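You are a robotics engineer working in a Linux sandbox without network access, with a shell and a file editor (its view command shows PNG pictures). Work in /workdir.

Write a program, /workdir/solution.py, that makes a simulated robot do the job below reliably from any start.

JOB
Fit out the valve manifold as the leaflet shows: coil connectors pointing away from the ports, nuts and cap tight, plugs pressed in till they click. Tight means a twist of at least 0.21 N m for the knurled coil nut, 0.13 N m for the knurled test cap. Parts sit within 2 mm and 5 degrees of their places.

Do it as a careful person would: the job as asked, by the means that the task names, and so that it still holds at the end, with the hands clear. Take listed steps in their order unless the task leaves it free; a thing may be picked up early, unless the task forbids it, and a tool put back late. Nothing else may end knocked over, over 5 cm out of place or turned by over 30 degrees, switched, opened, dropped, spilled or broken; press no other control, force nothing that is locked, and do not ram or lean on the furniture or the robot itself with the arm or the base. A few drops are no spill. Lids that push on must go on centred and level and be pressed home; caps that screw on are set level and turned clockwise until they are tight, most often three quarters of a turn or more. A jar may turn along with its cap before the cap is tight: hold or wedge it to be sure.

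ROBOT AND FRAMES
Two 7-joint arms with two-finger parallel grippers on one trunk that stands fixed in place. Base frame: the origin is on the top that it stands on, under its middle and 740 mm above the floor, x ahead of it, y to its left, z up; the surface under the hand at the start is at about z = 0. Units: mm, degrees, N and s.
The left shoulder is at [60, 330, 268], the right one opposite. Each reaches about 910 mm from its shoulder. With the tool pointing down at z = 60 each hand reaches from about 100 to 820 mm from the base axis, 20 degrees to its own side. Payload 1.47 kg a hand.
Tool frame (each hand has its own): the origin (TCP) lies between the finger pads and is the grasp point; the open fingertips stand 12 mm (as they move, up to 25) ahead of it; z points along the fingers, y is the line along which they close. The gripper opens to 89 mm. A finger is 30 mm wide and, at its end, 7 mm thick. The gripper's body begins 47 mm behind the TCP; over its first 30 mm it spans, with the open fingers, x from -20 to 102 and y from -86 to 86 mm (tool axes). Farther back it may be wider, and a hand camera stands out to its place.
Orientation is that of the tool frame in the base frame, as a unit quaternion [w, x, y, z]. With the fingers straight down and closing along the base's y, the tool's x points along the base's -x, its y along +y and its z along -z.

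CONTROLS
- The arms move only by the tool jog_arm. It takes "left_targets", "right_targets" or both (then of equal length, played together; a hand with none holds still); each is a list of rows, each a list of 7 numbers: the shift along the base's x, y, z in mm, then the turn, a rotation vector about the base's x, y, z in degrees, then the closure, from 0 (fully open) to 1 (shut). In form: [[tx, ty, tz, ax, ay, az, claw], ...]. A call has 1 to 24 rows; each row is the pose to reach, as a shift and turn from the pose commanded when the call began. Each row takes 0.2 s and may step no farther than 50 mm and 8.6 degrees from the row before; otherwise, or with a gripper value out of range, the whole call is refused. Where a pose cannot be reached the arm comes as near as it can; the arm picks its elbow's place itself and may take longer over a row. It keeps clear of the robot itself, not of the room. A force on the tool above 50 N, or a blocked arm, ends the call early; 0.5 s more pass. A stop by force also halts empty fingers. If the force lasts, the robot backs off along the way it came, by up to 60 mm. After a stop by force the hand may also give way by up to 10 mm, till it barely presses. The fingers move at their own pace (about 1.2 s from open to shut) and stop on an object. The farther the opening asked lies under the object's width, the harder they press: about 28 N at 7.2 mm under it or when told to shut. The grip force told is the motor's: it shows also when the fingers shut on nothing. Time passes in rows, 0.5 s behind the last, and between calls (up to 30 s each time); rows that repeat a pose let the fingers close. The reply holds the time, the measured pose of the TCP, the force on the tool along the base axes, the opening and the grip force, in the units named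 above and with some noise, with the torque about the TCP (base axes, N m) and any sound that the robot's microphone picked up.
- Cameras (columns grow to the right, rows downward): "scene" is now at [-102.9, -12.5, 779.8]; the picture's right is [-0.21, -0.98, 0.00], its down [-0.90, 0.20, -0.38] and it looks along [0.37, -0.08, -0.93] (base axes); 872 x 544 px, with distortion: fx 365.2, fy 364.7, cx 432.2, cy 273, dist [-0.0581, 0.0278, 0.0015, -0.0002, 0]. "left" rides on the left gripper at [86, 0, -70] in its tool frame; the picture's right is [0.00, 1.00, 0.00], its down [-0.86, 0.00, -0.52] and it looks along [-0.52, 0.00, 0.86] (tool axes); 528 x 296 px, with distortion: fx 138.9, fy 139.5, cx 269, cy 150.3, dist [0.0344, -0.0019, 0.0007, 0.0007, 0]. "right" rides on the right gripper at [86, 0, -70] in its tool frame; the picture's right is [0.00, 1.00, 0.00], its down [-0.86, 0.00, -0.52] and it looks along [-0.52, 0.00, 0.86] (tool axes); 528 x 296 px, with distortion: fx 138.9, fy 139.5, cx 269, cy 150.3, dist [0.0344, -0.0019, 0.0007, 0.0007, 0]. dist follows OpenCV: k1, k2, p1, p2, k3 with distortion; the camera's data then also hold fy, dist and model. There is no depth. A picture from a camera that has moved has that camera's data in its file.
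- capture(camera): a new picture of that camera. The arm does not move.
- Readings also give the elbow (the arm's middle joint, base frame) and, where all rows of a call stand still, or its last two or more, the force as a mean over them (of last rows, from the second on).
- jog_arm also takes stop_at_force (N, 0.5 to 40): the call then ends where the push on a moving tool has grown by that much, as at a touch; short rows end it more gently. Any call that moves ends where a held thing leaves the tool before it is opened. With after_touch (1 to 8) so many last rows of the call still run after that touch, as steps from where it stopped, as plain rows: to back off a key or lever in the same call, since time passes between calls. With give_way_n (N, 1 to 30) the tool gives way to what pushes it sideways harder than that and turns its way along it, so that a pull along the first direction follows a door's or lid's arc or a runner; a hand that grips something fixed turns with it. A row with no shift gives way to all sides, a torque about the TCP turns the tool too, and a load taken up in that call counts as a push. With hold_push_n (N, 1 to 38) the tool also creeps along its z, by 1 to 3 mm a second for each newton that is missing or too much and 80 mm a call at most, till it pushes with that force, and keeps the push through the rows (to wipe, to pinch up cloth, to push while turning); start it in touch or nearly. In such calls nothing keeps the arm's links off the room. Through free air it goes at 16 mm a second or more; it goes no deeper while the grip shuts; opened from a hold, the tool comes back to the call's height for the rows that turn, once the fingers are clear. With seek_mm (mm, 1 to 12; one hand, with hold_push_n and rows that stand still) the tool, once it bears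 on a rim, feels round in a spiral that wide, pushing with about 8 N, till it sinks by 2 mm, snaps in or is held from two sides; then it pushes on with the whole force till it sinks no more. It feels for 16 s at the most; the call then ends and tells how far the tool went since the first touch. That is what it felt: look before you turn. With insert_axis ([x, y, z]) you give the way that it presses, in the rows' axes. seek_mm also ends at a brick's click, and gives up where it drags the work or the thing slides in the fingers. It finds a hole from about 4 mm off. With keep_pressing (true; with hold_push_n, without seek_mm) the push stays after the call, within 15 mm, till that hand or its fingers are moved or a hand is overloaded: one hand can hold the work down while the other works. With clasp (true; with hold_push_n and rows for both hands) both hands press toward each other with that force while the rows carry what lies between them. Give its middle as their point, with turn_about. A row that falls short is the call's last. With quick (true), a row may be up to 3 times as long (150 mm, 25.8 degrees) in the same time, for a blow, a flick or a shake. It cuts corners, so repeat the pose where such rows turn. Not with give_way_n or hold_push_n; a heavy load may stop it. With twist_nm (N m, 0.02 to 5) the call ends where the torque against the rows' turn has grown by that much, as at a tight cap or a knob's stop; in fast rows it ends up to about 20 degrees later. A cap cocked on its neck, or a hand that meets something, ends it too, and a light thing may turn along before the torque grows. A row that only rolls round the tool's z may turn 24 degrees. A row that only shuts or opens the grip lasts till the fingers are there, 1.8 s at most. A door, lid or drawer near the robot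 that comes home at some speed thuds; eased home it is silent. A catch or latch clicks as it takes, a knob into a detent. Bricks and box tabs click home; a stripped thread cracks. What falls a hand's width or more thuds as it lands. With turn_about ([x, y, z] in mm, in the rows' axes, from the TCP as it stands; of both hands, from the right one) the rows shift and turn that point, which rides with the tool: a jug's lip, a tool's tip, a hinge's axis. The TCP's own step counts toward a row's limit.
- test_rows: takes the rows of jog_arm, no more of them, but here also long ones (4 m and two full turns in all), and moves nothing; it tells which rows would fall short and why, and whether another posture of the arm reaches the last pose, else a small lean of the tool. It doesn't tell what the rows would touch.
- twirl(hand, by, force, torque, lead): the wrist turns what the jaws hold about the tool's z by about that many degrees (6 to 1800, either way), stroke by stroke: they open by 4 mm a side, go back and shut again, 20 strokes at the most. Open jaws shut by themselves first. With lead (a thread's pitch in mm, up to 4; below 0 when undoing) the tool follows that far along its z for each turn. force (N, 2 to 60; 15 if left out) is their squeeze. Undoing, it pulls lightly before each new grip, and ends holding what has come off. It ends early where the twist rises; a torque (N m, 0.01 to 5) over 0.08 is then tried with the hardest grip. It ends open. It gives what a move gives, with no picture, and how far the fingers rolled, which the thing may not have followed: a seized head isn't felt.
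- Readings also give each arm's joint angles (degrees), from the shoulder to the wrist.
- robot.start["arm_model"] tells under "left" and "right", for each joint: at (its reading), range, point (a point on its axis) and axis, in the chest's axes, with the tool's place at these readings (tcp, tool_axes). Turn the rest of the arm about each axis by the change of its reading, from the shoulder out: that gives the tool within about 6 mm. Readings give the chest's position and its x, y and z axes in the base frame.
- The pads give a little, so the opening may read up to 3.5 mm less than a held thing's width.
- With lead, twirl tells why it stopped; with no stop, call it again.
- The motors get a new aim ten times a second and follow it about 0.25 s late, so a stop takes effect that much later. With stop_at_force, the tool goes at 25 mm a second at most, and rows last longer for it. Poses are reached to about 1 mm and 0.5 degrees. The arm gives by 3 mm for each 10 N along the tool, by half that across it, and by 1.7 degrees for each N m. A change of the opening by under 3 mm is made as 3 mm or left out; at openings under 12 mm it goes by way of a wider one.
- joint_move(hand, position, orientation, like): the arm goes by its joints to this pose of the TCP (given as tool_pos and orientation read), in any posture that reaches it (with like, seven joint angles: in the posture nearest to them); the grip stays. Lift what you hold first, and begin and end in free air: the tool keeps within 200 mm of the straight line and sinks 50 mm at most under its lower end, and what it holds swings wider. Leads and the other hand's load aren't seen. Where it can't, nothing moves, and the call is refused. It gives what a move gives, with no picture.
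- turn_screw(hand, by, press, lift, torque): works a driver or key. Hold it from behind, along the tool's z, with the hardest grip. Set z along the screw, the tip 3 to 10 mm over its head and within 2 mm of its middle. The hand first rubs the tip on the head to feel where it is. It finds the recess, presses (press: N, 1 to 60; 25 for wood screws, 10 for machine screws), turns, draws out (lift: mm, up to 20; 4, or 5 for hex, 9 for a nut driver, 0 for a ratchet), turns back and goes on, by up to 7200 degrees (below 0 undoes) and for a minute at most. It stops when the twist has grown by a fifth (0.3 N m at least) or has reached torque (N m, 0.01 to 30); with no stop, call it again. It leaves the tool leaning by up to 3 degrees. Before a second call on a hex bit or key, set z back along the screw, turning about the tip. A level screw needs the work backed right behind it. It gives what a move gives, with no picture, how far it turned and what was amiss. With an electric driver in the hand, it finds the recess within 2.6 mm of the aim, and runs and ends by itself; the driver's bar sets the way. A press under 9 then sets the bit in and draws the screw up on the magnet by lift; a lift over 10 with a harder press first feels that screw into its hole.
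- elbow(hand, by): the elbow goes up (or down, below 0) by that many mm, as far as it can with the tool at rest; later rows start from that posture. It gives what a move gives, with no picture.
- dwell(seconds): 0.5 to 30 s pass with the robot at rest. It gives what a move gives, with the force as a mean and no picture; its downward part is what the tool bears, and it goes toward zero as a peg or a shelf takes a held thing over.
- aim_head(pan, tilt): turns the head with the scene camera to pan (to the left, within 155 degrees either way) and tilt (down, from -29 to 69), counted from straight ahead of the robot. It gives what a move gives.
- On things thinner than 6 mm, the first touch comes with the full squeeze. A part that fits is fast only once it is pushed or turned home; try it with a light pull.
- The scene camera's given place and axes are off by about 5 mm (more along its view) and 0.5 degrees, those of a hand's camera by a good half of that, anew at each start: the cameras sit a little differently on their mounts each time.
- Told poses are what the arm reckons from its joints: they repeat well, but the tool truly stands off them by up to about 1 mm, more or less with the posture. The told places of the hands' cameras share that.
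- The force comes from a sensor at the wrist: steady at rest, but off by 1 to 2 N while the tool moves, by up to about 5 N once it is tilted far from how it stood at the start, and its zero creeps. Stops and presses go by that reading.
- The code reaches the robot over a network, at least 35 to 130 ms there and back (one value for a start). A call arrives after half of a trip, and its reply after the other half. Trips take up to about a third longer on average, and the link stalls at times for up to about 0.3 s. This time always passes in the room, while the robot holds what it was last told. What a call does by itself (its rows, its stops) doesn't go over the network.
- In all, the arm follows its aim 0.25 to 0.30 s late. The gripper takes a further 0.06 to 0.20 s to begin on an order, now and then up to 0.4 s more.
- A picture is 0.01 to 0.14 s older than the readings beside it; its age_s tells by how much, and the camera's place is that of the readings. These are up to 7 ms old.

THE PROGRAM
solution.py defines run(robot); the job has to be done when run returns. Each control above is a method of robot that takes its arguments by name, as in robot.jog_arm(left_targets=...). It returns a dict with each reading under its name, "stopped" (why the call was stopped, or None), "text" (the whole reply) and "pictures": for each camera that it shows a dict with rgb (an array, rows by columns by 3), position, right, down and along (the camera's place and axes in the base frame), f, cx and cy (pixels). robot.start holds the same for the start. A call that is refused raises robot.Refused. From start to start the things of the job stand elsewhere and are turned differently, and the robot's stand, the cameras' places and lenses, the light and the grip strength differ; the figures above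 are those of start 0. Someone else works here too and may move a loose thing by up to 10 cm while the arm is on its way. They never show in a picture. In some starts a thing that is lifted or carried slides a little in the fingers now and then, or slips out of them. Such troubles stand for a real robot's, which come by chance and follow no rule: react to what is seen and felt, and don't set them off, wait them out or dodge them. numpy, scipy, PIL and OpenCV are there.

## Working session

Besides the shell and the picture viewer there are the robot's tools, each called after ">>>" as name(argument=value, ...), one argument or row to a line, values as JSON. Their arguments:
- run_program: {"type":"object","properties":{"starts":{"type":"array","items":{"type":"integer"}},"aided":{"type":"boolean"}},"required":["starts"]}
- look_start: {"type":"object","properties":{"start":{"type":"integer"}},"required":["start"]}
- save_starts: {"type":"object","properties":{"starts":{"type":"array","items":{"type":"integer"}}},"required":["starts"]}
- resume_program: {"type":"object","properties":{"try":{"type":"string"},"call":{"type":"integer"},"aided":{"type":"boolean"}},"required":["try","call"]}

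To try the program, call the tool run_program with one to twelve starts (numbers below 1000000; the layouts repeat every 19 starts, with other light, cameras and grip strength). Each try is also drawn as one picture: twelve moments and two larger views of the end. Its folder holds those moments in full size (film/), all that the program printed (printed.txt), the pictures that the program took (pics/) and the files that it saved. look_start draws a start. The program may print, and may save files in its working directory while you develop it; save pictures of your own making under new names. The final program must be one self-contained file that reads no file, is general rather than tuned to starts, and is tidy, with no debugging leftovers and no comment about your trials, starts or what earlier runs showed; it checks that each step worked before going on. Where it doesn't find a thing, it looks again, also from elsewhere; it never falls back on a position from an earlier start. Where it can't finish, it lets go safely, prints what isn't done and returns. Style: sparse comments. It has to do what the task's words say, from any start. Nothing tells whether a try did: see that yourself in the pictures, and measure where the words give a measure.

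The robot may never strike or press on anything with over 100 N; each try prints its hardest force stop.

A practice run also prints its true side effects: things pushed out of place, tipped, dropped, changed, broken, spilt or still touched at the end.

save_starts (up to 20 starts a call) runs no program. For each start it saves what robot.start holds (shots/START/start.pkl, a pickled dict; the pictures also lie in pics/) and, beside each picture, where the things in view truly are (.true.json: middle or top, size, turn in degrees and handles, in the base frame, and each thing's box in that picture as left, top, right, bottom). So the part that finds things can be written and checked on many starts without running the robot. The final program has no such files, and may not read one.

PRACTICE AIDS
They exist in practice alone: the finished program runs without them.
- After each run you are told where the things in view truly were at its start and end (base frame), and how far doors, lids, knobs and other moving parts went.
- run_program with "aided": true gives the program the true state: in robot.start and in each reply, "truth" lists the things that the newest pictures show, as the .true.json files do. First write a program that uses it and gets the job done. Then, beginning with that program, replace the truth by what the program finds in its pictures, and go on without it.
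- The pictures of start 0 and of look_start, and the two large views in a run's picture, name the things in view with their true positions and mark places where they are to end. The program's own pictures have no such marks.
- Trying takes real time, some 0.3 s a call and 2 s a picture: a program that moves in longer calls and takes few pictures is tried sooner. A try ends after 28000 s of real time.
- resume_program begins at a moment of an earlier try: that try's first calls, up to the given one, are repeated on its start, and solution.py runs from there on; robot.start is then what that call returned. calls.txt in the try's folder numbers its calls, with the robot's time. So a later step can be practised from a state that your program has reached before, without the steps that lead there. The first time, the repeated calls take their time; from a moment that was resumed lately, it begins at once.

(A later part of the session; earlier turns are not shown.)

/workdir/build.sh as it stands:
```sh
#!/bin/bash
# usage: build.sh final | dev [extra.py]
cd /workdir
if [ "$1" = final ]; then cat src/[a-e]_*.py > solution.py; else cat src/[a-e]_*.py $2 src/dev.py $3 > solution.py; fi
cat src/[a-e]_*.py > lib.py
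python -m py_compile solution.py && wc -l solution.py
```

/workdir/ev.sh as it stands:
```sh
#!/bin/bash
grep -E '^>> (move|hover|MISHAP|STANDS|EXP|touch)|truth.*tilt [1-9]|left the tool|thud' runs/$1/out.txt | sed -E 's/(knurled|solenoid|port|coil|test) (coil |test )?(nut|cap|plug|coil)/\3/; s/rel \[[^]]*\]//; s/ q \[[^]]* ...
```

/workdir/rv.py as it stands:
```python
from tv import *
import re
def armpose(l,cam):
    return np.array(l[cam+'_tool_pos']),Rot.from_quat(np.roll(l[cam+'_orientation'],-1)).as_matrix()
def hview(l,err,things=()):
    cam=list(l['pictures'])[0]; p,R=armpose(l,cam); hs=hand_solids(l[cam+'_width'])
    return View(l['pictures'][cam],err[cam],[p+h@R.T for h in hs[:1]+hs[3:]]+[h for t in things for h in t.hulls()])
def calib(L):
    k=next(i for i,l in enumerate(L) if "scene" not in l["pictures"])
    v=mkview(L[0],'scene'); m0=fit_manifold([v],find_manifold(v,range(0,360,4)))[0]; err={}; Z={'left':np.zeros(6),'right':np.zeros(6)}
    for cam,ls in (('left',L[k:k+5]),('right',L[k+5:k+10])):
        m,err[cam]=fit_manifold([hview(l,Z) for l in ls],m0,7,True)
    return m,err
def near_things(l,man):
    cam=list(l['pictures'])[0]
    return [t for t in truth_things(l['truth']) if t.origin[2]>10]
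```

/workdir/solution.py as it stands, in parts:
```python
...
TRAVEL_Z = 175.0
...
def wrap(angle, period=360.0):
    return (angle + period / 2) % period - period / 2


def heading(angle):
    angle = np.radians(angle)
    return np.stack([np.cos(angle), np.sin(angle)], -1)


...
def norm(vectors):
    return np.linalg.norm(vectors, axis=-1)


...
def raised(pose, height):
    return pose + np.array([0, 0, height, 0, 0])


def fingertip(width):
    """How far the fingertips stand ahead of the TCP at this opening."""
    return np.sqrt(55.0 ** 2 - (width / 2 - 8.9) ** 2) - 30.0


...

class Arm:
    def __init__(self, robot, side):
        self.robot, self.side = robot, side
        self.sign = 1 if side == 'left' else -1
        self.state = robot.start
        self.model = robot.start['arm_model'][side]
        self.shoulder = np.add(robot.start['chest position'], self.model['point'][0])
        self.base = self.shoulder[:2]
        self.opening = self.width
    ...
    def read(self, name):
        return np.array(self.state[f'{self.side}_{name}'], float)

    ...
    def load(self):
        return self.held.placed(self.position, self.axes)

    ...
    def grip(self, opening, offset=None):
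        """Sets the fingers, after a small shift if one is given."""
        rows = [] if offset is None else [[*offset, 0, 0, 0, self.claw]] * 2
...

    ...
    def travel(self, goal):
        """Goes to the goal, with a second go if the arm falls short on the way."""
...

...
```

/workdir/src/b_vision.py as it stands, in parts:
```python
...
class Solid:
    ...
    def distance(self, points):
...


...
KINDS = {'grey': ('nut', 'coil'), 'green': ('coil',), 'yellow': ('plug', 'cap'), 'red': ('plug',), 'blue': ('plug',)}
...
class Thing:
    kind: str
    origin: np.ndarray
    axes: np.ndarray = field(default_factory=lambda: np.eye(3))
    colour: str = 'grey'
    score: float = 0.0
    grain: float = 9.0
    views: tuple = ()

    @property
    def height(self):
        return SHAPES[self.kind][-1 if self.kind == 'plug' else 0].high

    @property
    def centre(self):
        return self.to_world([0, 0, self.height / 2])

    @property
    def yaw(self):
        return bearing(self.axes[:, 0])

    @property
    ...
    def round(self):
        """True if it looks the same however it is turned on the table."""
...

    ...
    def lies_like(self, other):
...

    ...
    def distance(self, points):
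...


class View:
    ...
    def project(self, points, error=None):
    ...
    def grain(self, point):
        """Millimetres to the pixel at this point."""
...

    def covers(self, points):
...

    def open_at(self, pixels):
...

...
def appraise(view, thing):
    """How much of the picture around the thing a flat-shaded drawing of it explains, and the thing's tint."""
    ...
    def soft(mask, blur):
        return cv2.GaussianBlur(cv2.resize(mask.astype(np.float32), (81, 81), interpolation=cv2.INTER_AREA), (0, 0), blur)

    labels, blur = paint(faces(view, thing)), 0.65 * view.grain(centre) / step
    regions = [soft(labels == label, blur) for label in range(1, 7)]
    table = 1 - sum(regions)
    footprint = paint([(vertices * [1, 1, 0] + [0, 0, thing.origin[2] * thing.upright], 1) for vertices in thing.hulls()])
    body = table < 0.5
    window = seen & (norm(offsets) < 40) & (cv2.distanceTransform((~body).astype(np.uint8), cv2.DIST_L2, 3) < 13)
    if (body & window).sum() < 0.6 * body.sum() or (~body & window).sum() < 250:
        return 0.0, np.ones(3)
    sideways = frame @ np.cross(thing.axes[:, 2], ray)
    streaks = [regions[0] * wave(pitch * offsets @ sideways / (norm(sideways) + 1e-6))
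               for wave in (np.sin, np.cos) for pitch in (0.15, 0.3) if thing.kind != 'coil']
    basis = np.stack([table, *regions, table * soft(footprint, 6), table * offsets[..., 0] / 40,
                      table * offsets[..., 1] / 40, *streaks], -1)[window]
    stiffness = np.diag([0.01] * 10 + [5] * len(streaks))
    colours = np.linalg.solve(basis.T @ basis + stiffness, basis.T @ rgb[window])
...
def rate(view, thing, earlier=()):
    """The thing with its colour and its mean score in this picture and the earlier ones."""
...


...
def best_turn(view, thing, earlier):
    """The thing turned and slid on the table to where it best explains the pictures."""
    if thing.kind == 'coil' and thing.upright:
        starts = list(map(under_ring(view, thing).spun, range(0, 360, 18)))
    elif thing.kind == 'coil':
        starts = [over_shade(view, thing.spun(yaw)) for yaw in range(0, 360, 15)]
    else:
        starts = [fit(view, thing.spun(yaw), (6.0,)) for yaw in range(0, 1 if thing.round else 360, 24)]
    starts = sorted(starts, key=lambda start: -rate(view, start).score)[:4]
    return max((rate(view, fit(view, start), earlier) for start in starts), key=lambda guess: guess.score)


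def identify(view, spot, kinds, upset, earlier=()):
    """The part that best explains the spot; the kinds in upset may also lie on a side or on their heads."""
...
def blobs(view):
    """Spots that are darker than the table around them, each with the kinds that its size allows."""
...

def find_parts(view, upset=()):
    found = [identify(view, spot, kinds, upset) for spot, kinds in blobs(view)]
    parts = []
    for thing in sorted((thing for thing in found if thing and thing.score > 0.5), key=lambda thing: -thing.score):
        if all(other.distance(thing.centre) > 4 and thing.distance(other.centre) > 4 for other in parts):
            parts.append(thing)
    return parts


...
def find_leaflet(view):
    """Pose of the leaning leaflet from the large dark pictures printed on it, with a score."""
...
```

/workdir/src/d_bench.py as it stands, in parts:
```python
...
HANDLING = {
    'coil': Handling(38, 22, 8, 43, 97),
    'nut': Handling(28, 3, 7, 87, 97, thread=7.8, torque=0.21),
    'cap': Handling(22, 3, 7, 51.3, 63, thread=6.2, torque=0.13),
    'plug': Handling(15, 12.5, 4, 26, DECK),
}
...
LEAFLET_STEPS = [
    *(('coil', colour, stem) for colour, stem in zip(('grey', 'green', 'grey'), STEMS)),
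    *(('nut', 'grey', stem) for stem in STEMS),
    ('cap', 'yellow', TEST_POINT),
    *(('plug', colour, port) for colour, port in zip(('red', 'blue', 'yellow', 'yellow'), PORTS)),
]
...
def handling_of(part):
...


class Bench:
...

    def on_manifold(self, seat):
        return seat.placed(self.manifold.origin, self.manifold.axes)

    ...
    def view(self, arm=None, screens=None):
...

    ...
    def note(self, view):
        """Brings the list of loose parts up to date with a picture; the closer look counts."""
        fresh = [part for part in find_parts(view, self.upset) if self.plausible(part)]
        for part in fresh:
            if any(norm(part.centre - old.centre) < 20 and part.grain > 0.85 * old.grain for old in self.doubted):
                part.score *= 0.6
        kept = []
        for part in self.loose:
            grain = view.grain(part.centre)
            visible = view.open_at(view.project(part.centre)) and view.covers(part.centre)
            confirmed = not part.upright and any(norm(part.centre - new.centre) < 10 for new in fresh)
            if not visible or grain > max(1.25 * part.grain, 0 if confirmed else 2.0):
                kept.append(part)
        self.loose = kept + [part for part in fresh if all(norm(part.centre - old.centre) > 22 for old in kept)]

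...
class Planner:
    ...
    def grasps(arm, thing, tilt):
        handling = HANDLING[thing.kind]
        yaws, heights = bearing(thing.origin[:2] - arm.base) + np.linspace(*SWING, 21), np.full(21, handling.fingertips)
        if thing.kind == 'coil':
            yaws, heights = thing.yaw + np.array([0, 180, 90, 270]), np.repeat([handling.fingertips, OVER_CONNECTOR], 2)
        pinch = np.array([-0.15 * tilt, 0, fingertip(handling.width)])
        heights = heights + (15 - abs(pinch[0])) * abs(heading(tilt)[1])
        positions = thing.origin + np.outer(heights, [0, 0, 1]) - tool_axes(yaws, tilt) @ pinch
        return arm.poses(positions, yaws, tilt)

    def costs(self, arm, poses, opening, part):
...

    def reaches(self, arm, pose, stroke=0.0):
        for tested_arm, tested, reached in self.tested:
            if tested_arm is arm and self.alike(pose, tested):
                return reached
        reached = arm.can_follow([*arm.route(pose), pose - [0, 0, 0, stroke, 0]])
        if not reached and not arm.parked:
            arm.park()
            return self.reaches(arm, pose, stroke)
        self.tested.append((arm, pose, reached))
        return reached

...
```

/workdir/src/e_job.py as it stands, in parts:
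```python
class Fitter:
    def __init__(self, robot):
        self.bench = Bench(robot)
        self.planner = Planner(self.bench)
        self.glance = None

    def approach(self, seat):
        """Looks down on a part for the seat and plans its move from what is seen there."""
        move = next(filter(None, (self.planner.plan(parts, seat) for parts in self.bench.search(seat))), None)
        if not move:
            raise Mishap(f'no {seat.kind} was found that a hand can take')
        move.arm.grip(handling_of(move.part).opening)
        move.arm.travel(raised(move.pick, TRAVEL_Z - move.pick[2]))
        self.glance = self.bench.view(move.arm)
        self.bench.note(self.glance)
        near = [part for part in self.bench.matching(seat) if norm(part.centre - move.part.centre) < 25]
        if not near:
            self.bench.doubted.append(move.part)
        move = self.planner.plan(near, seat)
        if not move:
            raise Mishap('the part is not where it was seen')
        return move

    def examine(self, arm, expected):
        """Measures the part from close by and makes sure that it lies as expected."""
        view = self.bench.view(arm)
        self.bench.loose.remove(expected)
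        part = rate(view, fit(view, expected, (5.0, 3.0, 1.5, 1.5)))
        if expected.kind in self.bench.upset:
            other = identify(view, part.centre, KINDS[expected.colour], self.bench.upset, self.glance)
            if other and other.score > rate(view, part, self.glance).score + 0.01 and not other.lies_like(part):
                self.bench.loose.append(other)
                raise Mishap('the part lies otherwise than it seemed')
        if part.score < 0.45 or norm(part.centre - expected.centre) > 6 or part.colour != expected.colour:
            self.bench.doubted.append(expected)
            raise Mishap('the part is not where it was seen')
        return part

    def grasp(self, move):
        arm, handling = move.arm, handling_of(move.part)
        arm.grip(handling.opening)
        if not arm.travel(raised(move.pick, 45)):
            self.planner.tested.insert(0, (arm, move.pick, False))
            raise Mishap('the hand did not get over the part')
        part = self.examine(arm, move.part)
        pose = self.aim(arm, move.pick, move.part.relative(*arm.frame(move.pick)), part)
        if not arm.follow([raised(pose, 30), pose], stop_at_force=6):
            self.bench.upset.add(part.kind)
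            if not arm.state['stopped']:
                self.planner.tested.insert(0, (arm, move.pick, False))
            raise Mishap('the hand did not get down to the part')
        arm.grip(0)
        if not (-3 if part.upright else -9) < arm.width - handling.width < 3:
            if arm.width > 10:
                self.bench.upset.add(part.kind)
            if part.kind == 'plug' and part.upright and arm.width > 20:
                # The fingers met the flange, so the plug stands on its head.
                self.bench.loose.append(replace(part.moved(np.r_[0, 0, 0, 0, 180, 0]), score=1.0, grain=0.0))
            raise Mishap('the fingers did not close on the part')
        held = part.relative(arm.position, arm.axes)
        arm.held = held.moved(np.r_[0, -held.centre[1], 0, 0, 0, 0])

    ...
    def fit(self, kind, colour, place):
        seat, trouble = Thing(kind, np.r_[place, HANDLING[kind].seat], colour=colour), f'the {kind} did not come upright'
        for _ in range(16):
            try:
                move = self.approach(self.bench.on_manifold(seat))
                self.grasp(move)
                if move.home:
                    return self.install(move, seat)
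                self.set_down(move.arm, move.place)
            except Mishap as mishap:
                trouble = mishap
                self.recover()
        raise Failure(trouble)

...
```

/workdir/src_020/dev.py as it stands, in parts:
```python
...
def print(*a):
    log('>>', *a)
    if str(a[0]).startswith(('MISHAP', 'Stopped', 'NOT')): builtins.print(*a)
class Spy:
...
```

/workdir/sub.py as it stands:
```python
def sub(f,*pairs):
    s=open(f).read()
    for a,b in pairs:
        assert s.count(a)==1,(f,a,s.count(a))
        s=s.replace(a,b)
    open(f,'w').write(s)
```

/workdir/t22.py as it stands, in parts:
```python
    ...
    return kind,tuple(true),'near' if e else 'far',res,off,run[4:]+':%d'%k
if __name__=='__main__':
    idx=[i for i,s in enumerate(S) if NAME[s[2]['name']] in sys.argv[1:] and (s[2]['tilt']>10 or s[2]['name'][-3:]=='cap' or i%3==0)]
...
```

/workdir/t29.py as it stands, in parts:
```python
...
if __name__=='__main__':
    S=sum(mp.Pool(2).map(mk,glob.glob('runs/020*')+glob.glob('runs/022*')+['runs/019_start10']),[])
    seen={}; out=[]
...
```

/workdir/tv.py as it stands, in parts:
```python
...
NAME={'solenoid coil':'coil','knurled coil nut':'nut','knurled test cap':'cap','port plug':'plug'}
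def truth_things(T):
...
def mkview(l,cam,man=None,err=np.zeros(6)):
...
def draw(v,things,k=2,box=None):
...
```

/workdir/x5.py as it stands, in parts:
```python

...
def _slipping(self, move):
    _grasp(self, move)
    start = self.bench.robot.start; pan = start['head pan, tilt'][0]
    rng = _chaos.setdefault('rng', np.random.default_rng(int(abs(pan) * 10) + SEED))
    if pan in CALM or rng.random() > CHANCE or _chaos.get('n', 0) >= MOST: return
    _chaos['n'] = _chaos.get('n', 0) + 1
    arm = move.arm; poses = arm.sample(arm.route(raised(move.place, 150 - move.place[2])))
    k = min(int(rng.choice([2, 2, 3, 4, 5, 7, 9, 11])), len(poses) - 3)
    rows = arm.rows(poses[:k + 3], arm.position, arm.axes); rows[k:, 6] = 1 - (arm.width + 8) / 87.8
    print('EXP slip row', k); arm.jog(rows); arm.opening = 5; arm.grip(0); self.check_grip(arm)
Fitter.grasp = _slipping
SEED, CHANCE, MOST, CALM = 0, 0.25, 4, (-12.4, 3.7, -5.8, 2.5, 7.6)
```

```bash
cd /workdir && python - <<'E'
from sub import sub
sub('src/b_vision.py',
("    window = seen & (norm(offsets) < 40) & (cv2.distanceTransform((~body).astype(np.uint8), cv2.DIST_L2, 3) < 13)\n",
 "    nearby = cv2.distanceTransform((~body).astype(np.uint8), cv2.DIST_L2, 3) < 13\n    window = seen & (norm(offsets) < 34 if thing.kind == 'coil' else nearby & (norm(offsets) < 40))\n"),
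("key=lambda start: -rate(view, start).score)[:4]","key=lambda start: -sum(appraise(other, start)[0] for other in (view, *earlier)))[:4]"),
)
sub('src/d_bench.py',
("confirmed = not part.upright and any(norm(part.centre - new.centre) < 10 for new in fresh)",
 "confirmed = part.grain == 0 and any(norm(part.centre - new.centre) < 22 for new in fresh)"),
("""        pinch = np.array([-0.15 * tilt, 0, fingertip(handling.width)])
        heights = heights + (15 - abs(pinch[0])) * abs(heading(tilt)[1])
""","""        # Right beside its own base the hand has to stay farther out and use the edge of the pads.
        edge = np.clip(101 - norm(thing.origin[:2] - arm.base), 0, 10)
        pinch = np.array([-0.15 * tilt - edge, 0, fingertip(handling.width)])
        heights = heights + (15 + np.sign(tilt) * pinch[0]) * abs(heading(tilt)[1])
"""),
("""    def reaches(self, arm""","""    def sidelong(self, arm, above):
        \"\"\"A pose from which the camera sees what lies below from another side.\"\"\"
        poses = np.r_[above[:4], np.clip(above[4], -30, 0)] + np.outer([0, -40, 40, -70, 70], [0, 0, 0, 1, 0])
        return poses[(self.costs(arm, poses, round(arm.opening), None) + [3, 1, 1, 0, 0]).argmin()]

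    def reaches(self, arm"""),
)
sub('src/e_job.py',
("        self.glance = None\n","        self.glances = []\n\n    def is_ambiguous(self, kind):\n        return kind == 'coil' or kind in self.bench.upset\n"),
("""        move.arm.grip(handling_of(move.part).opening)
        move.arm.travel(raised(move.pick, TRAVEL_Z - move.pick[2]))
        self.glance = self.bench.view(move.arm)
        self.bench.note(self.glance)
""","""        arm, above, self.glances = move.arm, raised(move.pick, TRAVEL_Z - move.pick[2]), []
        arm.grip(handling_of(move.part).opening)
        for pose in [self.planner.sidelong(arm, above), above] if self.is_ambiguous(seat.kind) else [above]:
            arm.travel(pose)
            self.glances.append(self.bench.view(arm))
        self.bench.note(self.glances[-1])
"""),
("""        if expected.kind in self.bench.upset:
            other = identify(view, part.centre, KINDS[expected.colour], self.bench.upset, self.glance)
            if other and other.score > rate(view, part, self.glance).score + 0.01 and not other.lies_like(part):
                self.bench.loose.append(other)
""","""        if self.is_ambiguous(expected.kind):
            earlier = (*self.glances, *expected.views[:4])
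            other = identify(view, part.centre, KINDS[expected.colour], self.bench.upset, earlier)
            if other and other.score > rate(view, part, earlier).score + 0.01 and not other.lies_like(part):
                self.bench.loose.append(replace(other, grain=0.0, views=(view, *earlier)))
"""),
("arm.width > 20:","arm.width > 17:"),
)
E
./build.sh final; time python t22.py coil
cat > t33.py <<'E'
# regression of find_parts on logged views
from rv import *
import multiprocessing as mp
from collections import Counter
if len(sys.argv)>2:
    src=open(sys.argv[2]).read(); exec(src[:src.index('class Arm')])
def one(r):
    L=load(r); man,err=calib(L); leaf=find_leaflet(mkview(L[0],'scene')); out=[]
    fur=[Thing('mast',np.zeros(3)),Thing('column',np.array([60.,330,0])),Thing('column',np.array([60.,-330,0])),leaf,man]
    pick=[i for i,l in enumerate(L) if i==1 or (i>11 and 'scene' not in l['pictures'] and l[list(l['pictures'])[0]+'_width']>29 and armpose(l,list(l['pictures'])[0])[0][2]>170)][:int(sys.argv[1])]
    for i in pick:
        l=L[i]; cam=list(l['pictures'])[0]; T=[t for t in l['truth'] if t['name'] in NAME]
        if any(t['tilt']>3 or t['centre'][2]>110 for t in T): continue
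        T=truth_things(T); fitted=[t for t in T if t.origin[2]>10]
        v=mkview(l,'scene',man) if cam=='scene' else hview(l,err,fur+fitted)
        F=[f for f in find_parts(v) if all(t.distance(f.centre)>6 for t in fur) and -70<f.centre[0]<560]
        for t in T:
            if t in fitted or not(v.open_at(v.project(t.centre)) and v.covers(t.centre)): continue
            f=min(F,key=lambda f:norm(f.centre-t.centre),default=None); g='scene' if cam=='scene' else 'near' if v.grain(t.centre)<2.0 else 'far'
            res='miss' if f is None or norm(f.centre-t.centre)>22 else 'kind' if f.kind!=t.kind else 'yaw' if t.kind=='coil' and abs(wrap(f.yaw-t.yaw))>20 else 'ok'
            out.append((g,t.kind,res,0 if res=='miss' else f.score,r[5:]+':%d'%i))
        out+=[('any',f.kind,'false',f.score,r[5:]+':%d(%d,%d)'%(i,*f.centre[:2])) for f in F if all(norm(f.centre-t.centre)>22 for t in T)]
    return out
if __name__=='__main__':
    R=sum(mp.Pool(2).map(one,glob.glob('runs/020*')+glob.glob('runs/022*'),1),[])
    for key in sorted({r[:2] for r in R}):
        Q=[r for r in R if r[:2]==key]; ok=[r[3] for r in Q if r[2] in('ok','false')]
        print(*key,dict(Counter(r[2] for r in Q)),np.round(100*np.percentile(ok,[0,10,50,90])).astype(int),*([r[4]+r[2] for r in Q if r[2]!='ok'][:4] if key[0]=='near' else []))
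E
time python t33.py 5; python t33.py 5 runs/020_start0/solution.py
```

```text
1421 solution.py
no blob 022_start6 167 coil 90 75.6
no blob 022_start18 70 coil 90 75.8
no blob 022_start6 30 coil 180 81.4
coil (0,) far 50 best 0.62..0.82 wins [50  0  0  0  0  0] margins 15 17 17 17 18 18 19 19 20 | off start17:20=20
coil (0,) near 23 best 0.68..0.83 wins [23  0  0  0  0  0] margins 10 11 12 13 13 13 14 14 14 | off
coil (1,) far 5 best 0.61..0.73 wins [2 3 0 0 0 0] margins -1 0 2 3 11 | off
coil (1,) near 1 best 0.73..0.73 wins [0 1 0 0 0 0] margins 11 | off
coil (2,) far 12 best 0.74..0.80 wins [ 0  0 12  0  0  0] margins 1 1 1 7 7 7 8 8 14 | off
coil (3, 4) far 24 best 0.64..0.85 wins [ 0  1  0 13 10  0] margins -2 2 3 3 3 3 4 4 4 | off start10:22=15 start10:25=15
coil (3, 4) near 7 best 0.61..0.83 wins [0 0 0 2 5 0] margins 1 3 10 14 15 18 20 | off start10:41=12
coil (5,) far 7 best 0.80..0.84 wins [0 0 0 0 0 7] margins 7 8 9 9 11 12 13 | off
coil (5,) near 4 best 0.77..0.82 wins [0 0 0 0 0 4] margins 11 11 17 17 | off start6:28=17
any coil {'false': 5} [53 55 62 67]
any nut {'false': 32} [51 51 57 68]
any plug {'false': 5} [51 52 66 69]
far cap {'ok': 19, 'kind': 2} [76 79 81 86]
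far coil {'ok': 12, 'kind': 2, 'yaw': 2, 'miss': 2} [73 83 84 87]
far nut {'ok': 32, 'miss': 2} [78 82 84 88]
far plug {'ok': 29, 'miss': 1, 'kind': 8} [61 66 75 79]
near cap {'ok': 23, 'kind': 1} [57 62 76 81] 022_start2:12kind
near coil {'ok': 83, 'yaw': 6, 'kind': 3} [70 76 80 83] 020_start17:20yaw 020_start2:12yaw 020_start14:12yaw 022_start4:12kind
near nut {'ok': 28} [65 79 83 86]
near plug {'ok': 43, 'kind': 1} [58 63 71 79] 020_start2:19kind
scene cap {'ok': 21, 'miss': 3} [73 74 79 81]
scene coil {'ok': 56, 'yaw': 5, 'miss': 6, 'kind': 2} [69 75 81 83]
scene nut {'ok': 65, 'miss': 4} [62 79 82 86]
scene plug {'ok': 83} [63 66 74 81]
any coil {'false': 17} [50 51 54 65]
any nut {'false': 64} [50 52 56 67]
any plug {'false': 2} [52 53 59 65]
far cap {'ok': 20, 'kind': 1} [76 77 79 82]
far coil {'ok': 14, 'yaw': 1, 'miss': 2, 'kind': 1} [72 78 83 85]
far nut {'ok': 32, 'miss': 2} [77 82 84 87]
far plug {'ok': 36, 'miss': 1, 'kind': 1} [53 63 70 78]
near cap {'ok': 23, 'kind': 1} [57 62 75 80] 022_start2:12kind
near coil {'ok': 84, 'miss': 3, 'yaw': 4, 'kind': 1} [71 77 80 83] 020_start15:18miss 020_start15:19miss 020_start14:21yaw 022_start4:12kind
near nut {'ok': 27, 'miss': 1} [60 78 83 85] 022_start13:15miss
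near plug {'ok': 40, 'miss': 4} [55 62 68 79] 020_start15:18miss 020_start15:19miss 020_start3:15miss 022_start14:16miss
scene cap {'ok': 21, 'miss': 3} [73 73 78 80]
scene coil {'ok': 58, 'yaw': 3, 'miss': 6, 'kind': 2} [66 74 80 83]
scene nut {'ok': 66, 'miss': 3} [55 78 82 85]
scene plug {'ok': 83} [61 65 72 80]
real	2m9.201s
user	3m30.807s
sys	0m1.534s

real	3m8.822s
user	5m17.104s
sys	0m3.122s
```

```bash
cd /workdir && sed -i "s/if r\[2\]!='ok'\]\[:4\]/if r[2]!='ok'][:12]/" t33.py && cat > t34.py <<'E'
from rv import *
ims=[]
for a in sys.argv[1:]:
    r,i=a.split(':'); L=load('runs/'+r); man,err=calib(L); l=L[int(i)]; leaf=find_leaflet(mkview(L[0],'scene'))
    fur=[Thing('mast',np.zeros(3)),Thing('column',np.array([60.,330,0])),Thing('column',np.array([60.,-330,0])),leaf,man]
    v=hview(l,err,fur); ims.append(draw(v,find_parts(v),2)[:480,230:830])
cv2.imwrite('v/a.png',np.hstack(ims))
E
python t34.py 022_start4:12 020_start2:12
```

```text
(no output)
```

View /workdir/v/a.png

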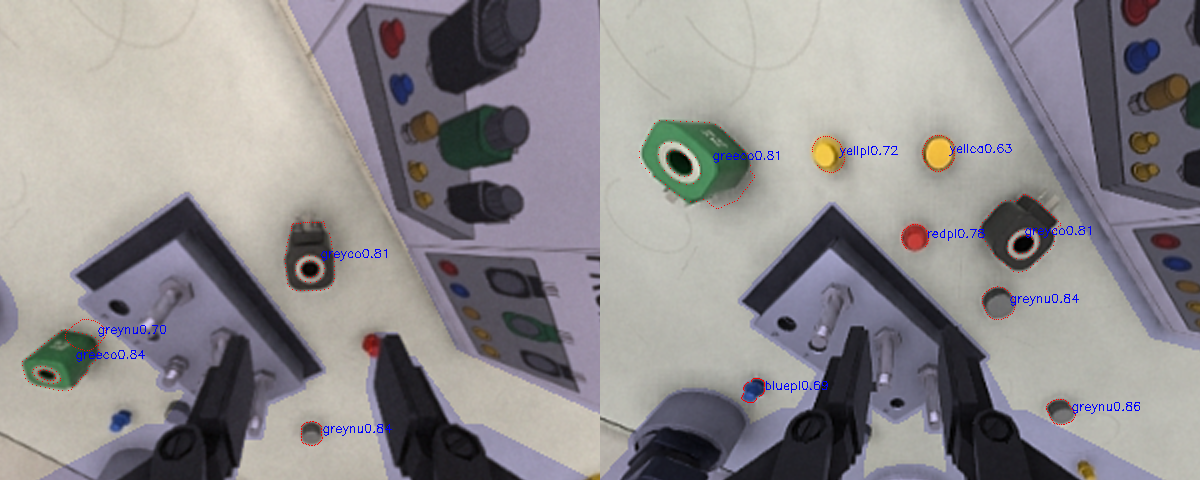

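```bash
cd /workdir && ./ev.sh 022_start6 130 | grep -n '820' | head -3; grep -E 'loose' runs/022_start6/out.txt | grep -oE 'gre[ye](co|nu)~?\([0-9]+,8[0-9][0-9]\)[0-9.]+' | uniq -c | head; ./ev.sh 022_start6 130 | tail -22; cat runs/022_start6/printed.txt | tail -1
```

```text
78: truth coil [58, 820, 19] yaw 3 tilt 90 [0, 38]
80: truth coil [58, 820, 19] yaw 3 tilt 90 [0, 38]
82: truth coil [58, 820, 19] yaw 3 tilt 90 [0, 38]
     39 greynu(71,803)0.65
      1 greyco~(63,822)0.74
      1 greynu(71,803)0.65
      1 greyco~(63,822)0.74
      1 greynu(71,803)0.65
      1 greyco~(63,822)0.74
      1 greynu(71,803)0.65
      1 greyco~(63,822)0.74
      1 greynu(71,803)0.65
      1 greyco~(63,822)0.74
 truth coil [379, -119, 29] yaw -29 tilt 90 [0, 57]
MISHAP the part is not where it was seen
 truth coil [379, -119, 29] yaw -29 tilt 90 [0, 57]
move coil green right 0.05 [359 -116.7 28.5 139 52 ] [307.1 -113.8 31.1 180 -38 ] 0 False up=[0 -1 0.] yaw -186
 truth coil [379, -119, 29] yaw -29 tilt 90 [0, 57]
MISHAP the part lies otherwise than it seemed
 truth coil [379, -119, 29] yaw -29 tilt 90 [0, 57]
move coil green right 0.03 [374.1 -136 28.9 268.7 52 ] [307.4 -113.5 34.7 180 -38 ] 0 False up=[1 0 0.] yaw -240
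MISHAP the hand did not get over the part
move coil green left 0.78 [361.8 -179.2 46.1 317.1 0 ] [241.4 299.2 89.1 190 0 ] 0 True 
hover coil green 0.79 [361.6 -180.1 22 ] up=[0 0 1.] yaw 77 [-0.2 -0.9 0 ]
touch [-0.3 0.8 41.7]
MISHAP no coil was found that a hand can take
MISHAP the part is not where it was seen
 truth coil [58, 820, 19] yaw 3 tilt 90 [0, 38]
move coil grey left 0.03 [53.3 814.5 31.6 265.5 -38 ] [371.2 9.1 31.9 180 52 ] 0 False up=[1 0 0.] yaw -4
 truth coil [58, 820, 19] yaw 3 tilt 90 [0, 38]
MISHAP the part lies otherwise than it seemed
 truth coil [58, 820, 19] yaw 3 tilt 90 [0, 38]
MISHAP the part is not where it was seen
 truth coil [58, 820, 19] yaw 3 tilt 90 [0, 38]
MISHAP no coil was found that a hand can take
Stopped: no coil was found that a hand can take. Not done: grey coil, grey nut, grey nut, grey nut, yellow cap, red plug, blue plug, yellow plug, yellow plug
```

```bash
cd /workdir && ./ev.sh 022_start2 110 | awk '!/^ truth/ || $0!=last {print} /^ truth/{last=$0}' | head -75
```

```text
EXPERIMENT plug 2
move plug red right 1.01 [369.6 12.4 31 222.1 -38 ] [256.7 -259.2 29.2 240.4 52 ] 0 False 
hover plug red 0.79 [369.6 -0.4 11.5] up=[0 0 1.] yaw 0 [0 -0 0.]
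 truth plug [259, -244, 11] yaw 3 tilt 109 [-8, 29]
move plug red left 0.94 [259.7 -235.5 31.1 156.7 34 ] [234.8 247.4 30.9 231.9 -38 ] 0 False up=[0 0.9 -0.3] ya
hover plug red 0.76 [257.4 -243.8 10.8] up=[0 0.9 -0.3] yaw -191 [-1.7 0.5 0 ]
 truth plug [221, 239, 12] yaw 157 tilt 180 [0, 23]
hover plug red 0.78 [218.9 241.3 11.5] up=[0 0 1.] yaw 0 [-1.8 1.4 0 ]
STANDS plug
EXPERIMENT plug 2
move plug yellow right 0.61 [310.3 -454.7 28 251.5 60 ] [275.1 -233.2 31.2 180 -30 ] 0 False 
hover plug yellow 0.68 [320 -445.6 11.5] up=[0 0 1.] yaw 0 [-0.6 -1.2 0 ]
 truth plug [261, -237, 11] yaw 106 tilt 109 [-6, 27]
move plug yellow right 4 [260.7 -236.6 30.9 182.7 -25 ] [378.5 -449.4 31 180 -25 ] 0 False up=[-0.7 -0.7 -0.3]
hover plug yellow 0.67 [261.3 -236 10.7] up=[-0.7 -0.7 -0.3] yaw 35 [-0.8 -0.1 0 ]
 truth plug [380, -449, 11] yaw 69 tilt 109 [-6, 27]
move plug yellow right 0.5 [372.4 -446.4 29.8 187.2 50 ] [274.1 -233.7 30.8 180 -22 ] 0 False up=[-0.7 -0.7 -0
hover plug yellow 0.65 [378.8 -449.4 10.7] up=[-0.7 -0.7 -0.3] yaw 0 [-2.1 -1 0 ]
 truth plug [259, -240, 12] yaw 104 tilt 180 [0, 23]
MISHAP the part is not where it was seen
MISHAP the part is not where it was seen
MISHAP the part is not where it was seen
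MISHAP the part is not where it was seen
MISHAP the part is not where it was seen
MISHAP the part is not where it was seen
MISHAP the part is not where it was seen
MISHAP the part is not where it was seen
MISHAP the part is not where it was seen
MISHAP the part is not where it was seen
MISHAP the part is not where it was seen
MISHAP the part is not where it was seen
EXPERIMENT FAILED not righted
EXPERIMENT plug 1
move plug yellow left 0.86 [363.6 77.8 31.1 129.7 -30 ] [375.4 229.1 27.5 121.2 60 ] 0 False 
hover plug yellow 0.73 [362.6 90.1 11.5] up=[0 0 1.] yaw 0 [-1 1 0.]
 truth plug [379, 215, 11] yaw -45 tilt 109 [-6, 27]
move plug yellow left 0.74 [376 229.9 28.5 119.3 57 ] [398.9 361.8 30.9 180 -38 ] 0 False up=[-0.9 0 -0.3] yaw
hover plug yellow 0.74 [378.5 215.2 10.8] up=[-0.9 0 -0.3] yaw -254 [-0.5 -0.5 0 ]
hover plug yellow 0.72 [384.5 360.2 11.5] up=[0 0 1.] yaw 0 [-0 -0.3 0 ]
STANDS plug
```

```bash
cd /workdir && n=$(grep -n 'not where it was seen' runs/022_start2/out.txt | sed -n 2p | cut -d: -f1); sed -n "$((n-14)),$((n+2))p" runs/022_start2/out.txt | sed -E 's/ q \[[^]]*\]//' | cut -c1-250; n=$(grep -n 'not where it was seen' runs/022_start6/out.txt | tail -2 | head -1 | cut -d: -f1); sed -n "$((n-8)),$((n+22))p" runs/022_start6/out.txt | sed -E 's/ q \[[^]]*\]//' | grep -E 'loose|>>' | cut -c1-260
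```

```text
   truth port plug [259.0, -240.0, 12.0] rel [ -10.3   -3.8 -163.6] yaw 104.0 tilt 180 [0.0, 23.0]
   loose greynu(197,329)0.55 greynu(386,-106)0.84 greyco(433,-49)0.78 yellpl(363,89)0.70 yellpl(424,35)0.63 greeco(296,145)0.81 greynu(449,-90)0.69 redpl(218,241)0.78 greynu(354,-299)0.86 greynu(129,-158)0.86 bluepl(103,-10)0.78 yellca(257,-240)0.65
#165 jog l t349 [319.5, -46.4, 190.8] yaw 57.2 tilt 21.8 F [0.5, 0.5, -0.5] Mz -0.03 w 38.4    
#166 jog l t353 [318.6, 309.2, 220.9] yaw 143.0 tilt 10.5 F [0.1, 0.3, -0.4] Mz -0.02 w 38.4    
#167 jog l t357 [318.6, 640.5, 249.4] yaw -129.8 tilt 0.2 F [-0.1, 0.3, -0.6] Mz -0.01 w 38.4    
#168 head {'pan': 0, 'tilt': 64}
#169 capture scene pic 38
   loose greyco(433,-49)0.78 yellpl(363,89)0.70 yellpl(424,35)0.63 redpl(218,241)0.78 greynu(354,-299)0.86 greynu(377,-107)0.80 greynu(119,-157)0.80 greeco(289,146)0.73 yellpl~(247,-240)0.71
#170 jog r t373 [320.2, -640.6, 250.5] yaw 130.0 tilt -0.1 F [-0.13, -0.28, 0.25] Mz 0.0 w 38.4    
#171 jog r t377 [320.2, -380.2, 199.3] yaw -146.0 tilt 18.8 F [-0.2, 0.1, 0.3] Mz -0.01 w 38.4    
#172 jog r t380 [248.3, -251.3, 174.3] yaw -90.0 tilt 52.8 F [0.2, 0.3, 0.5] Mz 0.03 w 38.4    
#173 capture right pic 39
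   truth port plug [259.0, -240.0, 12.0] rel [  10.7   11.3 -162.3] yaw 104.0 tilt 180 [0.0, 23.0]
   loose greyco(433,-49)0.78 yellpl(363,89)0.70 yellpl(424,35)0.63 redpl(218,241)0.78 greynu(354,-299)0.86 greeco(298,142)0.85 greynu(131,-159)0.83 greynu(387,-108)0.82 bluepl~(105,-11)0.76 yellca(259,-241)0.70
>> MISHAP the part is not where it was seen
#174 capture right pic 40
   truth port plug [259.0, -240.0, 12.0] rel [  10.7   11.3 -162.3] yaw 104.0 tilt 180 [0.0, 23.0]
   loose greynu(71,803)0.65 yellpl(339,378)0.76 yellca(335,435)0.63 greynu(101,227)0.85 greynu(11,121)0.83 redpl(348,80)0.82 greynu(195,5)0.81 bluepl(87,-53)0.78 yellpl(266,-41)0.69 greyco(103,790)0.56
   loose yellpl(339,378)0.76 yellca(335,435)0.63 greynu(101,227)0.85 greynu(11,121)0.83 redpl(348,80)0.82 greynu(195,5)0.81 bluepl(87,-53)0.78 yellpl(266,-41)0.69 greynu(69,800)0.69
>> MISHAP the part is not where it was seen
   loose yellpl(339,378)0.76 yellca(335,435)0.63 greynu(101,227)0.85 greynu(11,121)0.83 redpl(348,80)0.82 greynu(195,5)0.81 bluepl(87,-53)0.78 yellpl(266,-41)0.69 greyco(70,809)0.72
   loose yellpl(339,378)0.76 yellca(335,435)0.63 greynu(101,227)0.85 greynu(11,121)0.83 redpl(348,80)0.82 greynu(195,5)0.81 bluepl(87,-53)0.78 yellpl(266,-41)0.69 greyco~(63,813)0.80
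>> move coil grey left 0.03 [ 53.3 814.5  31.6 265.5 -38. ] [371.2   9.1  31.9 180.   52. ] 0.0 False up=[1. 0. 0.] yaw -4
>> MISHAP the part lies otherwise than it seemed
   loose yellpl(339,378)0.76 yellca(335,435)0.63 greynu(101,227)0.85 greynu(11,121)0.83 redpl(348,80)0.82 greynu(195,5)0.81 bluepl(87,-53)0.78 yellpl(266,-41)0.69 greynu(86,805)0.60
```

```bash
cd /workdir && python - <<'E'
from sub import sub
sub('src/b_vision.py',
("""def find_parts(view, upset=()):
    found = [identify(view, spot, kinds, upset) for spot, kinds in blobs(view)]
    parts = []
    for thing in sorted((thing for thing in found if thing and thing.score > 0.5), key=lambda thing: -thing.score):
""","""def find_parts(view, wanted, upset):
    found = [identify(view, spot, [kind for kind in kinds if kind in wanted], upset) for spot, kinds in blobs(view)]
    found, parts = [thing for thing in found if thing and thing.score > 0.5], []
    for thing in sorted(found, key=lambda thing: -thing.score - 0.1 * (thing.kind == 'coil')):
"""),
)
sub('src/d_bench.py',
("find_parts(view, self.upset)","find_parts(view, self.wanted, self.upset)"),
("""    def on_manifold(self, seat):""","""    @property
    def wanted(self):
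        return [kind for kind in HANDLING if any(kind == step[0] for step in LEAFLET_STEPS[len(self.filled):])]

    def on_manifold(self, seat):"""),
)
sub('src/e_job.py',
("identify(view, part.centre, KINDS[expected.colour], self.bench.upset, earlier)","identify(view, part.centre, self.bench.wanted, self.bench.upset, earlier)"),
("for _ in range(16):","for _ in range(20):"),
)
sub('src/dev.py',("startswith(('MISHAP', 'Stopped', 'NOT'))","startswith(('Stopped', 'NOT'))"))
sub('x5.py',("if pan in CALM or","if pan not in INJECT or"),("SEED, CHANCE, MOST, CALM = 0, 0.25, 4, (-12.4, 3.7, -5.8, 2.5, 7.6)","SEED, CHANCE, MOST, INJECT = 1, 0.25, 3, (-6.6, 5.6, -1.4, -11.4, 8.3)"))
E
sed -i "s/find_parts(v)/find_parts(v,list(HANDLING),())/" t33.py t34.py; grep -l 'find_parts' t*.py | tr '\n' ' '; sed -n '/^def identify/,/^def table_grid/p' src/b_vision.py; cat t9.py
```

```text
t15.py t3.py t33.py t34.py t7.py tv.py def identify(view, spot, kinds, upset, earlier=()):
    """The part that best explains the spot; the kinds in upset may also lie on a side or on their heads."""
    guesses = []
    for kind in kinds:
        first = rate(view, resting(kind, np.eye(3), view, spot))
        if first.score > 0 and kind in KINDS[first.colour]:
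            for axes, lead in [(np.eye(3), 0.0)] + FALLEN[kind] * (kind in upset):
                guess = best_turn(view, resting(kind, axes, view, spot), earlier)
                guesses.append(replace(guess, score=guess.score - lead))
    return max((thing for thing in guesses if thing.kind in KINDS[thing.colour]), key=lambda thing: thing.score, default=None)


def table_grid(z, step):
# offline planner check on true layouts
from tv import *
class FakeRobot:
    def __init__(s,st): s.start=st
def bench_for(s):
    st=pickle.load(open(f'shots/{s}/start.pkl','rb')); T={}
    for c in ('scene','left','right'):
        for t in json.load(open(f'shots/{s}/pics/000_{c}.true.json'))['things']: T[(t['name'],tuple(t['centre']))]=t
    T=list(T.values()); b=Bench(FakeRobot(st))
    m=[t for t in T if t['name']=='valve manifold'][0]; b.manifold=Thing('manifold',np.r_[m['centre'][:2],0])
    t=[t for t in T if t['name']=='leaflet'][0]; ax=spin(t['yaw']+90)
    b.furniture+=[Thing('leaflet',np.r_[t['centre'][:2],0]-96*ax[:,0],Rot.from_euler('ZY',[t['yaw']+90,27],degrees=True).as_matrix())]
    b.loose=truth_things(T)
    for a in b.arms: a.parked=True
    return b
def show(m): return '%s%s%s%d/%d>%d/%d%s:%.1f'%('' if m.home else '*',m.part.kind[:2],m.arm.side[0].upper(),m.pick[4],m.pick[3],m.place[4],m.place[3],'~%d'%m.stroke if m.stroke else '',m.cost)
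def after(m):
    t=m.part.relative(*m.arm.frame(m.pick)).placed(*m.arm.frame(m.place)); return t.moved(np.r_[0,0,-t.lowest,0,0,0])
if __name__=='__main__':
  for s in map(int,sys.argv[1:]):
    b=bench_for(s); P=Planner(b); out=[]; t0=time.time()
    for kind,colour,xy in LEAFLET_STEPS:
        seat=Thing(kind,np.r_[xy,HANDLING[kind].seat],colour=colour).placed(b.manifold.origin,b.manifold.axes)
        parts=[p for p in b.loose if p.kind==kind]
        if not parts: out.append('none'); b.filled.append(seat.relative(b.manifold.origin,b.manifold.axes)); continue
        parts=parts[:1]
        for k in range(3):
            m=P.transfer(parts,seat)
            if np.isinf(m.cost): out.append('FAIL %s %s'%(kind,parts[0].origin[:2])); b.loose.remove(parts[0]); break
            for a in b.arms: a.parked=a is not m.arm
            if m.cost>1.7 or not m.home: out.append(show(m))
            b.loose.remove(m.part)
            if m.home: break
            parts=[after(m)]; b.loose+=parts
        b.filled.append(seat.relative(b.manifold.origin,b.manifold.axes))
    print(s,' '.join(out),'%.0fs'%(time.time()-t0),flush=True)
```

```bash
cd /workdir && ./build.sh dev x5.py && python t9.py 14 4 12
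```

```text
1505 solution.py
14 *coR0/92>0/241:2.6 *nuR-25/180>-25/180:2.5 *nuR-12/166>-12/166:1.4 44s
4 *coL-12/195>-12/140:1.7 *coL-30/109>-30/141:2.5 *plR-30/69>-30/125:2.4 41s
12 plR-12/166>-12/291:2.1 33s
```

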